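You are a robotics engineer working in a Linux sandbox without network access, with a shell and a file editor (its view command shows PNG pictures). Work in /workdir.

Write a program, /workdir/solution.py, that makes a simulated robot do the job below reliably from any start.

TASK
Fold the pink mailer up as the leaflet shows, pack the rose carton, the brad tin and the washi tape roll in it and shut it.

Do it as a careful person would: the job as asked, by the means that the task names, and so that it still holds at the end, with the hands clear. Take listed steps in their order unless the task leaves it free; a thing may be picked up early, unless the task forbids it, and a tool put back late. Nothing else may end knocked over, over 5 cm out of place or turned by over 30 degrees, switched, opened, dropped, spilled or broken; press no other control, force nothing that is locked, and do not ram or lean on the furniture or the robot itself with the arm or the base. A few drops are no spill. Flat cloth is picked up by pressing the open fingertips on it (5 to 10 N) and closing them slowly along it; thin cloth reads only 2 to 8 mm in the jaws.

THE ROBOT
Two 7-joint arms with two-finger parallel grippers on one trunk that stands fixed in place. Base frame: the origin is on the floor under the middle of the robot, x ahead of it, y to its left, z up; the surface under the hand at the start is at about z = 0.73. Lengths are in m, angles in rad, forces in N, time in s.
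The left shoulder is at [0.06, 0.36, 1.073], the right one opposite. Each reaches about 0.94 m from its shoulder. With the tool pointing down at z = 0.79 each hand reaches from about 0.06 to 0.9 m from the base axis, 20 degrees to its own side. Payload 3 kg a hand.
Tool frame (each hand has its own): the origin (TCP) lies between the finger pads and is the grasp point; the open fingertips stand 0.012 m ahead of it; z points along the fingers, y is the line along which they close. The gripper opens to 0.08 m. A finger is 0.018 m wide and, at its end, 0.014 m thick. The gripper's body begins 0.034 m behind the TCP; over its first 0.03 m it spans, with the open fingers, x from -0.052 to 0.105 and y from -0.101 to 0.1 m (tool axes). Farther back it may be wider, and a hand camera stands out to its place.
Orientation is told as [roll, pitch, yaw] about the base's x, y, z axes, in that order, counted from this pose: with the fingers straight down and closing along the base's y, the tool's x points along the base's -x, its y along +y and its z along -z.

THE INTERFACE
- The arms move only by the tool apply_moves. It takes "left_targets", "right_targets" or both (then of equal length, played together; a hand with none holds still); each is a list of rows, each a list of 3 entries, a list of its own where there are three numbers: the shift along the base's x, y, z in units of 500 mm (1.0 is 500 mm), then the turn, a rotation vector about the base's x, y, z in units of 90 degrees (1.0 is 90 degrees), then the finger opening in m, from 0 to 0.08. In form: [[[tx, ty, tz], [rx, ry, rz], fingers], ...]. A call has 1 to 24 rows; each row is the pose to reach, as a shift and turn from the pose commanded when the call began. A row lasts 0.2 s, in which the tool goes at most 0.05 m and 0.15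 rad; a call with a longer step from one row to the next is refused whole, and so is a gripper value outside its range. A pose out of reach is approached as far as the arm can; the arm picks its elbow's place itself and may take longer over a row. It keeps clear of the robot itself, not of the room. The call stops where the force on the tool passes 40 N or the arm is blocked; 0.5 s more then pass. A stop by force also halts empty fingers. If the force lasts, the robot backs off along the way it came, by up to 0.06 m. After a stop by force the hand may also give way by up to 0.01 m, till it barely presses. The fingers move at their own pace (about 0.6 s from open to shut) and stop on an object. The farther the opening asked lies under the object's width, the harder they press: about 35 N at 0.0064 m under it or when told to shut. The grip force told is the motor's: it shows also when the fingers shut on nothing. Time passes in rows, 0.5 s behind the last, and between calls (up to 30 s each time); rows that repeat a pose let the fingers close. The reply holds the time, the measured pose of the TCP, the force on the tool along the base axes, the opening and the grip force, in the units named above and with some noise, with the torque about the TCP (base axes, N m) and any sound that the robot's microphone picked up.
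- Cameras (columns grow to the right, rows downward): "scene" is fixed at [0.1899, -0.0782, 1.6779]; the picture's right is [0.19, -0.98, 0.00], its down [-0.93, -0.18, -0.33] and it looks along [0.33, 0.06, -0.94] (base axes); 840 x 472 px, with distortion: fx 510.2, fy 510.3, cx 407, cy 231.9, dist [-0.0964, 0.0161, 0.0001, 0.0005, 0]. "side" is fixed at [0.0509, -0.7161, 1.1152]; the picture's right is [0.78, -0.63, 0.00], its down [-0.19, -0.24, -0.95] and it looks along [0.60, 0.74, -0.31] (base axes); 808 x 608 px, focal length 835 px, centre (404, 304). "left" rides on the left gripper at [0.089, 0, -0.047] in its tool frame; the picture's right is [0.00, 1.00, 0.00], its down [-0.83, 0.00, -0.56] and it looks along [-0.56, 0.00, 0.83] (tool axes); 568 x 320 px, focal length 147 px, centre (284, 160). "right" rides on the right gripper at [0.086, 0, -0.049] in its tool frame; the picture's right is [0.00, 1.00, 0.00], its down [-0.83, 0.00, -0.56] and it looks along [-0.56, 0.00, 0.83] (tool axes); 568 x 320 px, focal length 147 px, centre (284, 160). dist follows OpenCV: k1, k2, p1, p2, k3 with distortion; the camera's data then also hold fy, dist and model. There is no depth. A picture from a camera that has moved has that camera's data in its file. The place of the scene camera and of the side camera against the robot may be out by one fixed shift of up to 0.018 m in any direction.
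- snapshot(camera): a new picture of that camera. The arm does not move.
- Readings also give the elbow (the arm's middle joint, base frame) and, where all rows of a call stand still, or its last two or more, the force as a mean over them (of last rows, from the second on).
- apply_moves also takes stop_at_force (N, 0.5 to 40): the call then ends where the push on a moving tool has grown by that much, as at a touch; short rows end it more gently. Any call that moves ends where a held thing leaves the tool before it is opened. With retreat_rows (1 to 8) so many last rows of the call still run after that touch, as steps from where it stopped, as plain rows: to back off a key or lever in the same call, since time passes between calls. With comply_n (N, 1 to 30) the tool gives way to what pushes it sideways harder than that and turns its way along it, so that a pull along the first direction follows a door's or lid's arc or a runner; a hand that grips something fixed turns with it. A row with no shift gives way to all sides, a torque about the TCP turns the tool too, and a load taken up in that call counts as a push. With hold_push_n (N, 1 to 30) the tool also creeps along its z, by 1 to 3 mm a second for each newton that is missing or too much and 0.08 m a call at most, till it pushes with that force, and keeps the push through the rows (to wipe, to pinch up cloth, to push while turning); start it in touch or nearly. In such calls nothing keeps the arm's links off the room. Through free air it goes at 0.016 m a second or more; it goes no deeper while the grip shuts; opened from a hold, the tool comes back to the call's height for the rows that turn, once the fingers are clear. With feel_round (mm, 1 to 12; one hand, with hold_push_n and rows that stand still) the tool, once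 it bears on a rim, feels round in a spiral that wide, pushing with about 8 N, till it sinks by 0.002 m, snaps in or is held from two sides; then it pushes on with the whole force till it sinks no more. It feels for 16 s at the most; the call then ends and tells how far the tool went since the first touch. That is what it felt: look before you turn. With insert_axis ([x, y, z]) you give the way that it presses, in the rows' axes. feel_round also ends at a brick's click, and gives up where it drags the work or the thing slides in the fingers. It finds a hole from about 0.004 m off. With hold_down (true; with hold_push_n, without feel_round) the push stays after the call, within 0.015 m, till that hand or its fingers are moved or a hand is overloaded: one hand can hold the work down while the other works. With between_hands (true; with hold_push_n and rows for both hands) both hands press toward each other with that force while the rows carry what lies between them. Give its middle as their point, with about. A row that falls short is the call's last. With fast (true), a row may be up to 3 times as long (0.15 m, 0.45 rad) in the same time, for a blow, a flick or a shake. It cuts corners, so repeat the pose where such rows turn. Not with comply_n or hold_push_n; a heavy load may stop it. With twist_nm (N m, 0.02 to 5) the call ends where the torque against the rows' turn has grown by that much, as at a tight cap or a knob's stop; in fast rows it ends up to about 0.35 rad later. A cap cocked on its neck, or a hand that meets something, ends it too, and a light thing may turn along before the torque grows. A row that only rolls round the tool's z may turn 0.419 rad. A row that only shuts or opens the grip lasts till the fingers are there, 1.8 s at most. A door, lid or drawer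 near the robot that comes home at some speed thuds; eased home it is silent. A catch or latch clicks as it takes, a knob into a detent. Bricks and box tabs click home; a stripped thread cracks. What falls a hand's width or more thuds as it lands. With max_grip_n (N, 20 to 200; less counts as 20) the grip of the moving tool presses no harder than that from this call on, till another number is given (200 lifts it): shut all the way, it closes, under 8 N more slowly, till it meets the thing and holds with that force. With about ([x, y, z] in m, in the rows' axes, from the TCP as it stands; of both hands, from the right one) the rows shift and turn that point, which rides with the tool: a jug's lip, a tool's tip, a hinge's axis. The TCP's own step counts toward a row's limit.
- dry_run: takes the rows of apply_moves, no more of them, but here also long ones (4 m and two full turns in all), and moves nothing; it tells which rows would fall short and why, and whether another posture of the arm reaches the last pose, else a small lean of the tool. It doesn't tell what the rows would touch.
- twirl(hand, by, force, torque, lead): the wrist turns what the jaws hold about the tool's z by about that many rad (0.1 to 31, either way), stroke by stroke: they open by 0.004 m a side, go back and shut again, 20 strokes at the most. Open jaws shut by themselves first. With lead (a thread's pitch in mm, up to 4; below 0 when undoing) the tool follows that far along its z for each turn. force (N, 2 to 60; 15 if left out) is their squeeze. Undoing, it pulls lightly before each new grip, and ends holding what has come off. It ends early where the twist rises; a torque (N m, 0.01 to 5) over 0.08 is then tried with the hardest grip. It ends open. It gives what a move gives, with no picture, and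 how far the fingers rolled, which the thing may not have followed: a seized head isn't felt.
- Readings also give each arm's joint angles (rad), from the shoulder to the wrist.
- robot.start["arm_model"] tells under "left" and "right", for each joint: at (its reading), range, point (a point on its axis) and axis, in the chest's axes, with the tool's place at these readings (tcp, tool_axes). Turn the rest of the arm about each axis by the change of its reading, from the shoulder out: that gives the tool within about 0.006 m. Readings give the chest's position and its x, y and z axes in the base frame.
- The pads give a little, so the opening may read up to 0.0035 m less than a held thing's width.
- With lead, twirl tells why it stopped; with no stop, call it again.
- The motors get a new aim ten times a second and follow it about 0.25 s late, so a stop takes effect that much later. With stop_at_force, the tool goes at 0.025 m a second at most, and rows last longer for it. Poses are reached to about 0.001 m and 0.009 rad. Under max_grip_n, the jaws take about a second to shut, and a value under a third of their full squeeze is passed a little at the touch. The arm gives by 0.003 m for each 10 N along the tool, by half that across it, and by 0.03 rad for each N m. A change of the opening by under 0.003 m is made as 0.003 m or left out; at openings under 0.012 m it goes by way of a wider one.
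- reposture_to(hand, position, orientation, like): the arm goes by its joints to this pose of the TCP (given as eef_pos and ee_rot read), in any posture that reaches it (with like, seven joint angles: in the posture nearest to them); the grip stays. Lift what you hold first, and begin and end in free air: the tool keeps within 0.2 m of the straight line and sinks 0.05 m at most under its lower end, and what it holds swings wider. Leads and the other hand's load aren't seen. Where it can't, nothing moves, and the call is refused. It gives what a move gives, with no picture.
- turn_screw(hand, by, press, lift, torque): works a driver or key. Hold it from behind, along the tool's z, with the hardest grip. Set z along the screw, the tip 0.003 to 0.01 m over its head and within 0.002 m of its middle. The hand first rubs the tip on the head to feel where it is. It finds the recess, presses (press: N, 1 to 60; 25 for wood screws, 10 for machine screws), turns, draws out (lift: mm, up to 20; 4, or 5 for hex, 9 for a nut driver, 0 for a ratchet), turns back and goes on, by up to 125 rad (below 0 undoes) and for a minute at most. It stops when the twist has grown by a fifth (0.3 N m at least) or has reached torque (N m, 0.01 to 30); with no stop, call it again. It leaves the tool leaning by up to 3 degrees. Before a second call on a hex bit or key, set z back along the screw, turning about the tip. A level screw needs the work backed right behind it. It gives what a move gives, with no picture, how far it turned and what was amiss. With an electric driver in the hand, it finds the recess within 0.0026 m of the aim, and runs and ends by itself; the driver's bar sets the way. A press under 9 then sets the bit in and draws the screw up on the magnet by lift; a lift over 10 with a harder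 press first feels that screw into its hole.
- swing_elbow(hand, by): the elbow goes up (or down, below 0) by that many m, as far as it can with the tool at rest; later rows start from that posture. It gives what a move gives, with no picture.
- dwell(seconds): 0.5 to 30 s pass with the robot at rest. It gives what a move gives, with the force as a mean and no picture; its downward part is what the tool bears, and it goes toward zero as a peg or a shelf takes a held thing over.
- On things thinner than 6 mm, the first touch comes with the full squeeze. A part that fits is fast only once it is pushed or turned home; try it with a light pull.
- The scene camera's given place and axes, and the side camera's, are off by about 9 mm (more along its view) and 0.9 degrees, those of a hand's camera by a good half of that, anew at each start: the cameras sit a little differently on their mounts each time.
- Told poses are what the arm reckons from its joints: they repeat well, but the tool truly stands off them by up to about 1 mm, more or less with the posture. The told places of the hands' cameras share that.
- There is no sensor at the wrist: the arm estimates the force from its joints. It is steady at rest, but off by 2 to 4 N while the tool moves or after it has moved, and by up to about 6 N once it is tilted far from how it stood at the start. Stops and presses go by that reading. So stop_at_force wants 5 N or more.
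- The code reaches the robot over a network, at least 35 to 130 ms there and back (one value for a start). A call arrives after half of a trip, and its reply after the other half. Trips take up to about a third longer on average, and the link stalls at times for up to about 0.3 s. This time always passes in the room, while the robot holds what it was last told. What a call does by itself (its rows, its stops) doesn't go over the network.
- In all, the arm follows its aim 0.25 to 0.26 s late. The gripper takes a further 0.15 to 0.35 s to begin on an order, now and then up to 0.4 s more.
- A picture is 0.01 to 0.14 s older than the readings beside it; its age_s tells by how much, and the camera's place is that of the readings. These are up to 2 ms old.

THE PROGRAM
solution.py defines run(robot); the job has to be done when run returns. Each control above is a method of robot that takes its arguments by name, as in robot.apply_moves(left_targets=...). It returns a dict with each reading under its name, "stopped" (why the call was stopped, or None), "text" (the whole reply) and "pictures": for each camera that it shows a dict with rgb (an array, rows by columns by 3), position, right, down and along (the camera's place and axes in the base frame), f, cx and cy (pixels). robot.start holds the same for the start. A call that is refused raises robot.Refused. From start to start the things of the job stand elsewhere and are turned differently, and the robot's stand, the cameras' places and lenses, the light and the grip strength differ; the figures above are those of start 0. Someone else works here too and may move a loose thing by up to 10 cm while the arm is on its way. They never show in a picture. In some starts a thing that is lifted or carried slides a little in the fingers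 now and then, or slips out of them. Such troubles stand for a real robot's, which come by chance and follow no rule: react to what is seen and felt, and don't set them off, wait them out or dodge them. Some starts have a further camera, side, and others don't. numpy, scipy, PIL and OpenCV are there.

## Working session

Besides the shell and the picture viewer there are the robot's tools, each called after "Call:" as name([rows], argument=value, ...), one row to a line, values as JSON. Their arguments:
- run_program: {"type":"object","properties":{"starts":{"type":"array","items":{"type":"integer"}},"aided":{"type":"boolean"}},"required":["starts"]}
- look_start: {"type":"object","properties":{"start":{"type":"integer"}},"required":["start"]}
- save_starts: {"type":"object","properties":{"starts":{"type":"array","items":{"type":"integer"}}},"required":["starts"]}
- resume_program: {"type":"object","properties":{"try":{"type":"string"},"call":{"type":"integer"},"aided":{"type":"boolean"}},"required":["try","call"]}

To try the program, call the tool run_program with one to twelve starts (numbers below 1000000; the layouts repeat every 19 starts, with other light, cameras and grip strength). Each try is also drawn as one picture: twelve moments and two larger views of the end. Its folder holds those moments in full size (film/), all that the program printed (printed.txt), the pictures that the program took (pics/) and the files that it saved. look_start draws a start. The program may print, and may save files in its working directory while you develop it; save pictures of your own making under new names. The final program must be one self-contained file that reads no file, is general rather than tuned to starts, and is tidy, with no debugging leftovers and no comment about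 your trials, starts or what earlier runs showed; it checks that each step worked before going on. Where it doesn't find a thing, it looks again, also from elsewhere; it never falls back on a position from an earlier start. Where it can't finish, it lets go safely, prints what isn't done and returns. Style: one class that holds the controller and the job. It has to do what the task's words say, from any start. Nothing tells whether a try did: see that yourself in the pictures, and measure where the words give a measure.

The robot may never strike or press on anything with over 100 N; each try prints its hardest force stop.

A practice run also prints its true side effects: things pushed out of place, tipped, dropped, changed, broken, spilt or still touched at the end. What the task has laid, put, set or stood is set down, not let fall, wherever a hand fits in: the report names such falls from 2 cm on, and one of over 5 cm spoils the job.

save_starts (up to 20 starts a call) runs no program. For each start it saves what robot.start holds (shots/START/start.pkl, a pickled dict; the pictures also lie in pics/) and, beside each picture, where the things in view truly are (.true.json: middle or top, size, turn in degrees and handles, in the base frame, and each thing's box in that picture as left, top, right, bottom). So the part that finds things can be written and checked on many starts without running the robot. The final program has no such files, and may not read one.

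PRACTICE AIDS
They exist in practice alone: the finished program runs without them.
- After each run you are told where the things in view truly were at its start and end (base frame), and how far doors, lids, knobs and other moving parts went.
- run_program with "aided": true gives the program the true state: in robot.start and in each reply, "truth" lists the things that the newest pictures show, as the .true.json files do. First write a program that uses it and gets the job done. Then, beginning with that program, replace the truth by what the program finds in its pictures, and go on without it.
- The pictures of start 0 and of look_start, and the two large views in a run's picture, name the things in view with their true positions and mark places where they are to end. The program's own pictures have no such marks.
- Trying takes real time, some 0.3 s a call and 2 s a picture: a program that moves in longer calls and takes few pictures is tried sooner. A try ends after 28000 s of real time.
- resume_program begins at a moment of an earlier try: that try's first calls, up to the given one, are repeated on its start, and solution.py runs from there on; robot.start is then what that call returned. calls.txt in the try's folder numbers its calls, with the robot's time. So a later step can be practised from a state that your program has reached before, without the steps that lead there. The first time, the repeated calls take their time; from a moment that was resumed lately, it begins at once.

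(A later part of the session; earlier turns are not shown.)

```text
truly, at the start (base frame, m): pink mailer middle [0.463, -0.127, 0.731], turned -36.0 degrees; rose carton middle [0.62, 0.23, 0.746], turned -84.0 degrees; pink mailer inside top [0.465, -0.124, 0.733], turned -36.0 degrees; brad tin middle [0.53, 0.23, 0.746], turned -90.0 degrees; washi tape roll middle [0.44, 0.231, 0.746], turned -90.0 degrees; small project board middle [0.53, 0.23, 0.733], turned -90.0 degrees; pink mailer right back ear middle [0.591, -0.126, 0.731], turned to 0.0 degrees (shut 90.0, open 0.0); pink mailer right lid wing middle [0.628, -0.056, 0.731], turned to 0.0 degrees (shut 90.0, open 0.0); pink mailer right wall top middle [0.576, -0.21, 0.731], turned to -0.0 degrees (shut 90.0, open 0.0); pink mailer right inner wall middle [0.599, -0.227, 0.731], turned to -0.0 degrees (shut 90.0, open 0.0); pink mailer right outer wall middle [0.552, -0.192, 0.731], turned to -0.0 degrees (shut 90.0, open 0.0); mailer leaflet middle [0.886, -0.086, 0.863], turned -90.0 degrees; pink mailer back wall middle [0.509, -0.064, 0.731], turned to -0.0 degrees (shut 90.0, open 0.0); pink mailer lid middle [0.554, -0.002, 0.731], turned to -0.0 degrees (shut 90.0, open 0.0); pink mailer right front ear middle [0.5, -0.249, 0.731], turned to -0.0 degrees (shut 90.0, open 0.0); pink mailer tuck flap middle [0.597, 0.056, 0.731], turned to -0.0 degrees (shut 90.0, open 0.0)
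truly, at the end (base frame, m): pink mailer middle [0.472, -0.065, 0.732], turned -90.0 degrees; rose carton middle [0.494, -0.025, 0.744], turned 1.0 degrees; pink mailer inside top [0.476, -0.065, 0.733], turned -90.0 degrees; brad tin middle [0.496, -0.088, 0.743], turned -93.0 degrees; washi tape roll middle [0.454, -0.068, 0.743], turned -92.0 degrees; pink mailer right wall top middle [0.472, -0.145, 0.785], turned to 89.8 degrees (shut 90.0, open 0.0); pink mailer left wall top middle [0.471, 0.015, 0.784], turned to 94.9 degrees (shut 90.0, open 0.0); pink mailer right outer wall middle [0.472, -0.148, 0.758], turned to 89.5 degrees (shut 90.0, open 0.0); pink mailer left outer wall middle [0.471, 0.019, 0.758], turned to 89.5 degrees (shut 90.0, open 0.0); pink mailer left lid wing middle [0.472, 0.006, 0.763], turned to 91.9 degrees (shut 90.0, open 0.0); pink mailer right inner wall middle [0.472, -0.141, 0.759], turned to 89.4 degrees (shut 90.0, open 0.0); pink mailer right lid wing middle [0.473, -0.133, 0.764], turned to 103.3 degrees (shut 90.0, open 0.0); pink mailer left inner wall middle [0.471, 0.011, 0.758], turned to 84.3 degrees (shut 90.0, open 0.0); pink mailer right front ear middle [0.443, -0.145, 0.757], turned to 89.4 degrees (shut 90.0, open 0.0); pink mailer left front ear middle [0.442, 0.015, 0.757], turned to 89.4 degrees (shut 90.0, open 0.0); pink mailer left back ear middle [0.5, 0.015, 0.756], turned to 89.4 degrees (shut 90.0, open 0.0)
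truly, parts that move: pink mailer right back ear turns from 90 (shut) to 0 (open) degrees: 0 at the start, -11.9 to 115.4 on the way, 89.4 at the end; pink mailer right lid wing turns from 90 (shut) to 0 (open) degrees: 0 at the start, 0 to 172 on the way, 103.3 at the end; pink mailer right wall top turns from 90 (shut) to 0 (open) degrees: -0 at the start, -0 to 99.2 on the way, 89.8 at the end; pink mailer right inner wall turns from 90 (shut) to 0 (open) degrees: -0 at the start, -0 to 105.9 on the way, 89.4 at the end; pink mailer right outer wall turns from 90 (shut) to 0 (open) degrees: -0 at the start, -0 to 90.6 on the way, 89.5 at the end; pink mailer back wall turns from 90 (shut) to 0 (open) degrees: -0 at the start, -0.1 to 149.1 on the way, 90.7 at the end; pink mailer lid turns from 90 (shut) to 0 (open) degrees: -0 at the start, -65 to 91.5 on the way, 91.5 at the end; pink mailer right front ear turns from 90 (shut) to 0 (open) degrees: -0 at the start, -23.4 to 115.6 on the way, 89.4 at the end
The mailer is folded, packed and shut.

start 216: the program ran to its end; ended at 825 s after 537 calls; force stops 0; side effects: none; picture: runs/088_start216/film.png
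truly, at the start (base frame, m): pink mailer middle [0.542, -0.197, 0.731], turned -74.0 degrees; rose carton middle [0.576, 0.264, 0.746], turned 51.0 degrees; pink mailer inside top [0.545, -0.196, 0.733], turned -74.0 degrees; brad tin middle [0.64, 0.2, 0.746], turned 45.0 degrees; washi tape roll middle [0.704, 0.137, 0.746], turned 45.0 degrees; small project board middle [0.64, 0.2, 0.733], turned 45.0 degrees; pink mailer front wall middle [0.467, -0.219, 0.731], turned to 0.0 degrees (shut 90.0, open 0.0); pink mailer back wall middle [0.617, -0.176, 0.731], turned to -0.0 degrees (shut 90.0, open 0.0); pink mailer left outer wall middle [0.511, -0.092, 0.731], turned to -0.0 degrees (shut 90.0, open 0.0); pink mailer left front ear middle [0.44, -0.12, 0.731], turned to -0.0 degrees (shut 90.0, open 0.0); pink mailer right outer wall middle [0.572, -0.303, 0.731], turned to -0.0 degrees (shut 90.0, open 0.0); pink mailer left back ear middle [0.587, -0.078, 0.731], turned to 0.0 degrees (shut 90.0, open 0.0); pink mailer left wall top middle [0.503, -0.063, 0.731], turned to -0.0 degrees (shut 90.0, open 0.0); pink mailer right front ear middle [0.496, -0.317, 0.731], turned to -0.0 degrees (shut 90.0, open 0.0); pink mailer right back ear middle [0.643, -0.274, 0.731], turned to 0.0 degrees (shut 90.0, open 0.0); pink mailer right wall top middle [0.58, -0.332, 0.731], turned to -0.0 degrees (shut 90.0, open 0.0)
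truly, at the end (base frame, m): pink mailer middle [0.468, -0.11, 0.732], turned -90.0 degrees; rose carton middle [0.488, -0.072, 0.744], turned -179.0 degrees; pink mailer inside top [0.472, -0.11, 0.733], turned -90.0 degrees; brad tin middle [0.494, -0.135, 0.743], turned 43.0 degrees; washi tape roll middle [0.453, -0.116, 0.743], turned 44.0 degrees; pink mailer left wall top middle [0.468, -0.029, 0.784], turned to 94.9 degrees (shut 90.0, open 0.0); pink mailer right wall top middle [0.468, -0.19, 0.785], turned to 90.4 degrees (shut 90.0, open 0.0); pink mailer left outer wall middle [0.468, -0.026, 0.758], turned to 89.5 degrees (shut 90.0, open 0.0); pink mailer left lid wing middle [0.469, -0.038, 0.763], turned to 91.1 degrees (shut 90.0, open 0.0); pink mailer right outer wall middle [0.468, -0.193, 0.758], turned to 89.5 degrees (shut 90.0, open 0.0); pink mailer left inner wall middle [0.468, -0.033, 0.758], turned to 84.3 degrees (shut 90.0, open 0.0); pink mailer left front ear middle [0.439, -0.029, 0.757], turned to 89.4 degrees (shut 90.0, open 0.0); pink mailer right inner wall middle [0.468, -0.186, 0.759], turned to 88.8 degrees (shut 90.0, open 0.0); pink mailer right lid wing middle [0.468, -0.177, 0.764], turned to 103.3 degrees (shut 90.0, open 0.0); pink mailer left back ear middle [0.497, -0.03, 0.756], turned to 89.4 degrees (shut 90.0, open 0.0); pink mailer right front ear middle [0.438, -0.19, 0.757], turned to 89.4 degrees (shut 90.0, open 0.0)
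truly, parts that move: pink mailer front wall turns from 90 (shut) to 0 (open) degrees: 0 at the start, -0.1 to 144.2 on the way, 89.3 at the end; pink mailer back wall turns from 90 (shut) to 0 (open) degrees: -0 at the start, -0 to 149.1 on the way, 91.1 at the end; pink mailer left outer wall turns from 90 (shut) to 0 (open) degrees: -0 at the start, -0 to 90.5 on the way, 89.5 at the end; pink mailer left front ear turns from 90 (shut) to 0 (open) degrees: -0 at the start, -19.9 to 113.6 on the way, 89.4 at the end; pink mailer right outer wall turns from 90 (shut) to 0 (open) degrees: -0 at the start, -0.1 to 90.7 on the way, 89.5 at the end; pink mailer left back ear turns from 90 (shut) to 0 (open) degrees: 0 at the start, -27.3 to 115.5 on the way, 89.4 at the end; pink mailer left wall top turns from 90 (shut) to 0 (open) degrees: -0 at the start, -0 to 99.3 on the way, 94.9 at the end; pink mailer right front ear turns from 90 (shut) to 0 (open) degrees: -0 at the start, -19.9 to 115.1 on the way, 89.4 at the end
The mailer is folded, packed and shut.

start 217: the program ran to its end; ended at 833 s after 549 calls; force stops 1, the hardest at 40 N; side effects: none; picture: runs/088_start217/film.png
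truly, at the start (base frame, m): pink mailer middle [0.42, -0.229, 0.731], turned -39.0 degrees; rose carton middle [0.389, 0.141, 0.746], turned 92.0 degrees; pink mailer inside top [0.422, -0.226, 0.733], turned -39.0 degrees; brad tin middle [0.479, 0.134, 0.746], turned 86.0 degrees; washi tape roll middle [0.568, 0.127, 0.746], turned 86.0 degrees; pink mailer right outer wall middle [0.506, -0.298, 0.731], turned to -0.0 degrees (shut 90.0, open 0.0); pink mailer right wall top middle [0.529, -0.317, 0.731], turned to -0.0 degrees (shut 90.0, open 0.0); pink mailer right back ear middle [0.548, -0.234, 0.731], turned to 0.0 degrees (shut 90.0, open 0.0); pink mailer right front ear middle [0.452, -0.353, 0.731], turned to -0.0 degrees (shut 90.0, open 0.0); pink mailer back wall middle [0.469, -0.169, 0.731], turned to -0.0 degrees (shut 90.0, open 0.0); pink mailer front wall middle [0.371, -0.29, 0.731], turned to 0.0 degrees (shut 90.0, open 0.0); pink mailer right inner wall middle [0.551, -0.335, 0.731], turned to -0.0 degrees (shut 90.0, open 0.0); pink mailer right lid wing middle [0.588, -0.166, 0.731], turned to 0.0 degrees (shut 90.0, open 0.0); pink mailer lid middle [0.517, -0.109, 0.731], turned to -0.0 degrees (shut 90.0, open 0.0); pink mailer left outer wall middle [0.334, -0.16, 0.731], turned to -0.0 degrees (shut 90.0, open 0.0); pink mailer left back ear middle [0.388, -0.106, 0.731], turned to 0.0 degrees (shut 90.0, open 0.0)
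truly, at the end (base frame, m): pink mailer middle [0.476, -0.166, 0.731], turned -93.0 degrees; rose carton middle [0.497, -0.13, 0.743], turned 178.0 degrees; pink mailer inside top [0.48, -0.166, 0.733], turned -93.0 degrees; brad tin middle [0.5, -0.192, 0.743], turned 80.0 degrees; washi tape roll middle [0.46, -0.172, 0.743], turned 81.0 degrees; pink mailer right wall top middle [0.472, -0.246, 0.785], turned to 89.9 degrees (shut 90.0, open 0.0); pink mailer left wall top middle [0.48, -0.086, 0.784], turned to 94.7 degrees (shut 90.0, open 0.0); pink mailer right outer wall middle [0.472, -0.249, 0.758], turned to 89.5 degrees (shut 90.0, open 0.0); pink mailer left outer wall middle [0.48, -0.082, 0.758], turned to 89.5 degrees (shut 90.0, open 0.0); pink mailer left lid wing middle [0.481, -0.094, 0.764], turned to 91.3 degrees (shut 90.0, open 0.0); pink mailer left front ear middle [0.451, -0.084, 0.757], turned to 89.4 degrees (shut 90.0, open 0.0); pink mailer right inner wall middle [0.472, -0.242, 0.759], turned to 89.3 degrees (shut 90.0, open 0.0); pink mailer right lid wing middle [0.473, -0.233, 0.764], turned to 103.3 degrees (shut 90.0, open 0.0); pink mailer left inner wall middle [0.48, -0.09, 0.758], turned to 84.5 degrees (shut 90.0, open 0.0); pink mailer right front ear middle [0.443, -0.244, 0.757], turned to 89.4 degrees (shut 90.0, open 0.0); pink mailer right back ear middle [0.501, -0.247, 0.756], turned to 89.4 degrees (shut 90.0, open 0.0)
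truly, parts that move: pink mailer right outer wall turns from 90 (shut) to 0 (open) degrees: -0 at the start, -0 to 90.6 on the way, 89.5 at the end; pink mailer right wall top turns from 90 (shut) to 0 (open) degrees: -0 at the start, -0 to 98.2 on the way, 89.9 at the end; pink mailer right back ear turns from 90 (shut) to 0 (open) degrees: 0 at the start, -10.6 to 114.3 on the way, 89.4 at the end; pink mailer right front ear turns from 90 (shut) to 0 (open) degrees: -0 at the start, -21 to 114.1 on the way, 89.4 at the end; pink mailer back wall turns from 90 (shut) to 0 (open) degrees: -0 at the start, -0 to 148.8 on the way, 90.6 at the end; pink mailer front wall turns from 90 (shut) to 0 (open) degrees: 0 at the start, 0 to 144.6 on the way, 89.8 at the end; pink mailer right inner wall turns from 90 (shut) to 0 (open) degrees: -0 at the start, -0 to 109.5 on the way, 89.3 at the end; pink mailer right lid wing turns from 90 (shut) to 0 (open) degrees: 0 at the start, -0.2 to 172 on the way, 103.3 at the end
The mailer is folded, packed and shut.

start 218: the program ran to its end; ended at 798 s after 528 calls; force stops 0; side effects: none; picture: runs/088_start218/film.png
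truly, at the start (base frame, m): pink mailer middle [0.523, -0.247, 0.731], turned -114.0 degrees; rose carton middle [0.543, 0.024, 0.746], turned -174.0 degrees; pink mailer inside top [0.527, -0.249, 0.733], turned -114.0 degrees; brad tin middle [0.544, 0.114, 0.746], turned 180.0 degrees; washi tape roll middle [0.544, 0.204, 0.746], turned 180.0 degrees; pink mailer right back ear middle [0.551, -0.372, 0.731], turned to 0.0 degrees (shut 90.0, open 0.0); pink mailer right outer wall middle [0.478, -0.348, 0.731], turned to -0.0 degrees (shut 90.0, open 0.0); pink mailer back wall middle [0.594, -0.279, 0.731], turned to -0.0 degrees (shut 90.0, open 0.0); pink mailer right wall top middle [0.466, -0.375, 0.731], turned to -0.0 degrees (shut 90.0, open 0.0); pink mailer right inner wall middle [0.454, -0.401, 0.731], turned to -0.0 degrees (shut 90.0, open 0.0); pink mailer right lid wing middle [0.628, -0.394, 0.731], turned to 0.0 degrees (shut 90.0, open 0.0); pink mailer right front ear middle [0.411, -0.309, 0.731], turned to -0.0 degrees (shut 90.0, open 0.0); pink mailer front wall middle [0.452, -0.215, 0.731], turned to 0.0 degrees (shut 90.0, open 0.0); pink mailer lid middle [0.664, -0.31, 0.731], turned to -0.0 degrees (shut 90.0, open 0.0); pink mailer left back ear middle [0.635, -0.185, 0.731], turned to 0.0 degrees (shut 90.0, open 0.0); pink mailer left outer wall middle [0.568, -0.147, 0.731], turned to -0.0 degrees (shut 90.0, open 0.0)
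truly, at the end (base frame, m): pink mailer middle [0.469, -0.25, 0.732], turned -89.0 degrees; rose carton middle [0.489, -0.211, 0.744], turned -179.0 degrees; pink mailer inside top [0.473, -0.25, 0.733], turned -89.0 degrees; brad tin middle [0.494, -0.272, 0.743], turned 178.0 degrees; washi tape roll middle [0.452, -0.254, 0.743], turned 179.0 degrees; pink mailer left wall top middle [0.468, -0.17, 0.784], turned to 94.9 degrees (shut 90.0, open 0.0); pink mailer right wall top middle [0.47, -0.33, 0.784], turned to 90.9 degrees (shut 90.0, open 0.0); pink mailer left outer wall middle [0.468, -0.166, 0.758], turned to 89.5 degrees (shut 90.0, open 0.0); pink mailer right outer wall middle [0.47, -0.333, 0.758], turned to 89.5 degrees (shut 90.0, open 0.0); pink mailer left lid wing middle [0.469, -0.179, 0.763], turned to 92.6 degrees (shut 90.0, open 0.0); pink mailer left inner wall middle [0.468, -0.173, 0.758], turned to 84.3 degrees (shut 90.0, open 0.0); pink mailer right inner wall middle [0.47, -0.326, 0.759], turned to 88.4 degrees (shut 90.0, open 0.0); pink mailer left front ear middle [0.439, -0.17, 0.757], turned to 89.4 degrees (shut 90.0, open 0.0); pink mailer right lid wing middle [0.471, -0.317, 0.764], turned to 103.3 degrees (shut 90.0, open 0.0); pink mailer right front ear middle [0.441, -0.33, 0.757], turned to 89.4 degrees (shut 90.0, open 0.0); pink mailer left back ear middle [0.497, -0.169, 0.756], turned to 89.4 degrees (shut 90.0, open 0.0)
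truly, parts that move: pink mailer right back ear turns from 90 (shut) to 0 (open) degrees: 0 at the start, -10.6 to 115 on the way, 89.4 at the end; pink mailer right outer wall turns from 90 (shut) to 0 (open) degrees: -0 at the start, -0 to 90.7 on the way, 89.5 at the end; pink mailer back wall turns from 90 (shut) to 0 (open) degrees: -0 at the start, -0 to 148.5 on the way, 91.1 at the end; pink mailer right wall top turns from 90 (shut) to 0 (open) degrees: -0 at the start, -0 to 99.1 on the way, 90.9 at the end; pink mailer right inner wall turns from 90 (shut) to 0 (open) degrees: -0 at the start, -0 to 100 on the way, 88.4 at the end; pink mailer right lid wing turns from 90 (shut) to 0 (open) degrees: 0 at the start, -0.3 to 172 on the way, 103.3 at the end; pink mailer right front ear turns from 90 (shut) to 0 (open) degrees: -0 at the start, -20.2 to 115.8 on the way, 89.4 at the end; pink mailer front wall turns from 90 (shut) to 0 (open) degrees: 0 at the start, -0.1 to 144.3 on the way, 89.3 at the end
The mailer is folded, packed and shut.
```

```bash
cd /workdir; cmp solution.py /tmp/solution_v13_final.py && cmp solution.py runs/088_start218/solution.py && echo final; python3 - <<'E'
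import cv2,numpy as np,glob
T=[]
for s in (215,198,208,209,210,211,212,213,214,216,217,218):
    d='/workdir/runs/088_start%d/pics/'%s; row=[]
    for h in ('left','right'):
        im=cv2.imread(sorted(glob.glob(d+'*_%s.png'%h))[-1])[20:200,184:384]
        row.append(cv2.resize(im,None,fx=1.25,fy=1.25,interpolation=cv2.INTER_CUBIC))
    t=np.hstack(row); cv2.putText(t,str(s),(4,18),0,.6,(255,0,0),2); T.append(t)
cv2.imwrite('/tmp/m.png',np.vstack([np.hstack(T[i:i+3]) for i in range(0,12,3)]))
E
grep -nE "open\(|import (os|sys|pickle|json)|truth|imwrite|DEV|TODO|print\(" solution.py; grep -nE "^\s*#" solution.py | cut -c1-150; grep -c "^class " solution.py; awk 'length>120' solution.py | wc -l
```

```text
final
646:    def footprint(self, yaw, cell):
660:            shape = self.footprint(yaw, 8)
1692:                print(f'While trying to {what}: {trouble}')
1702:            print(f'Not done: {trouble}')
1705:            print('The mailer is folded, packed and shut.')
128:# Where each thing comes down in the box, where it is slid to, and the offset and tilt of the grip on it.
194:    # ------------------------------------------------------------------ arm control
254:            # Card that slides out from between the pads ends a call, and so does a jolt to a hand that bears down.
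356:    # ------------------------------------------------------------------ pictures
435:    # ------------------------------------------------------------------ the mailer's model in pictures
644:    # ------------------------------------------------------------------ finding the blank and the free table
719:    # ------------------------------------------------------------------ finding the three things
803:    # ------------------------------------------------------------------ moves that several steps share
922:    # ------------------------------------------------------------------ folding
1232:    # ------------------------------------------------------------------ packing
1300:                # A thing that leans on the board's edge is only seen well from straight above.
1457:    # ------------------------------------------------------------------ shutting
1621:    # ------------------------------------------------------------------ the job
1
0
```

View /tmp/m.png

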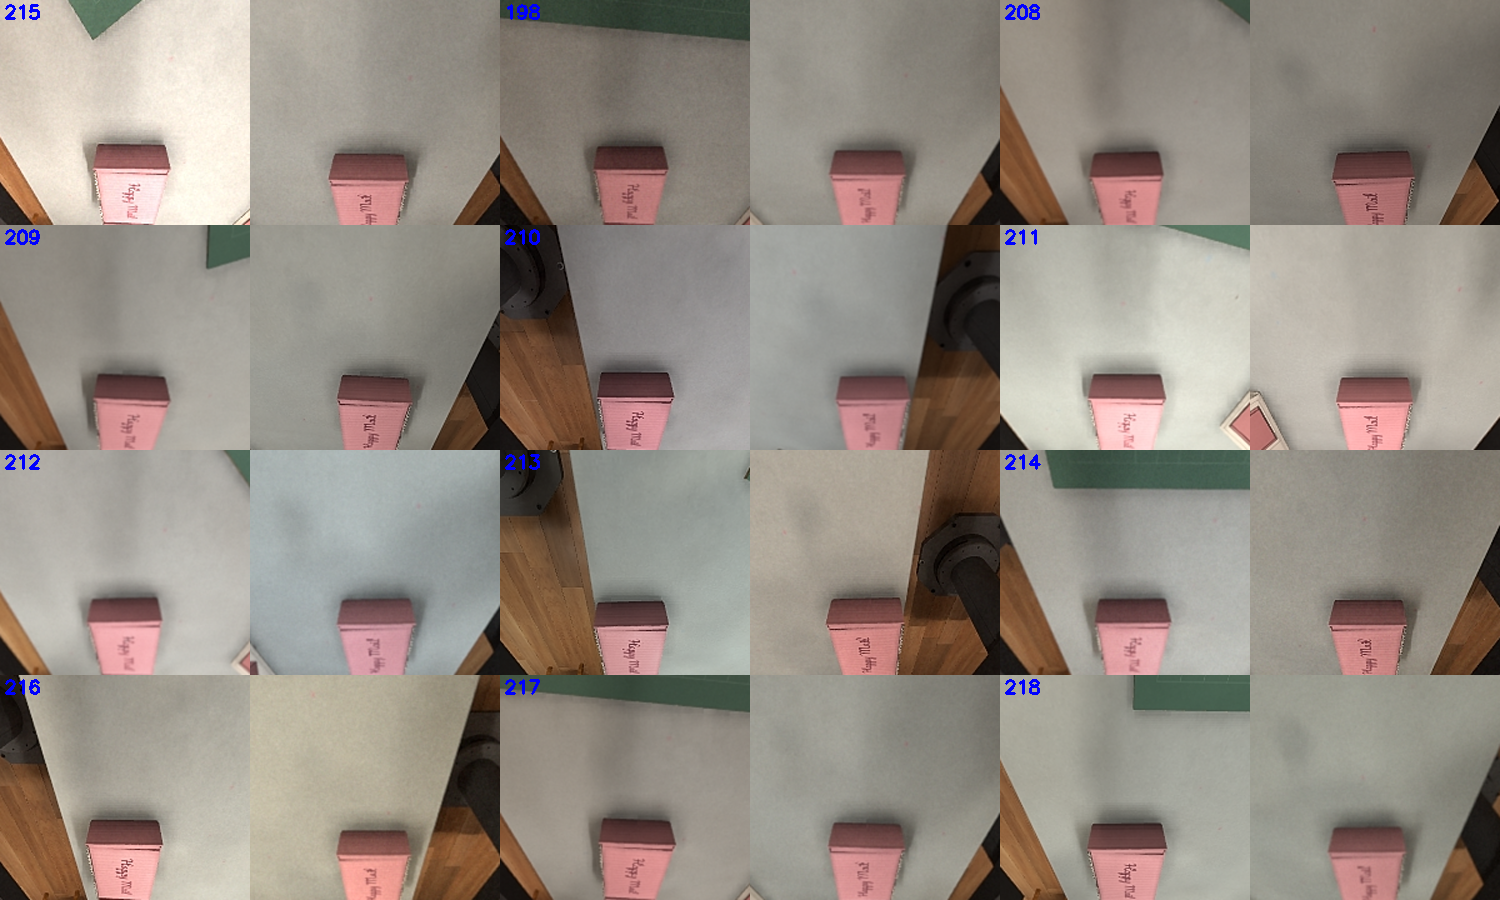

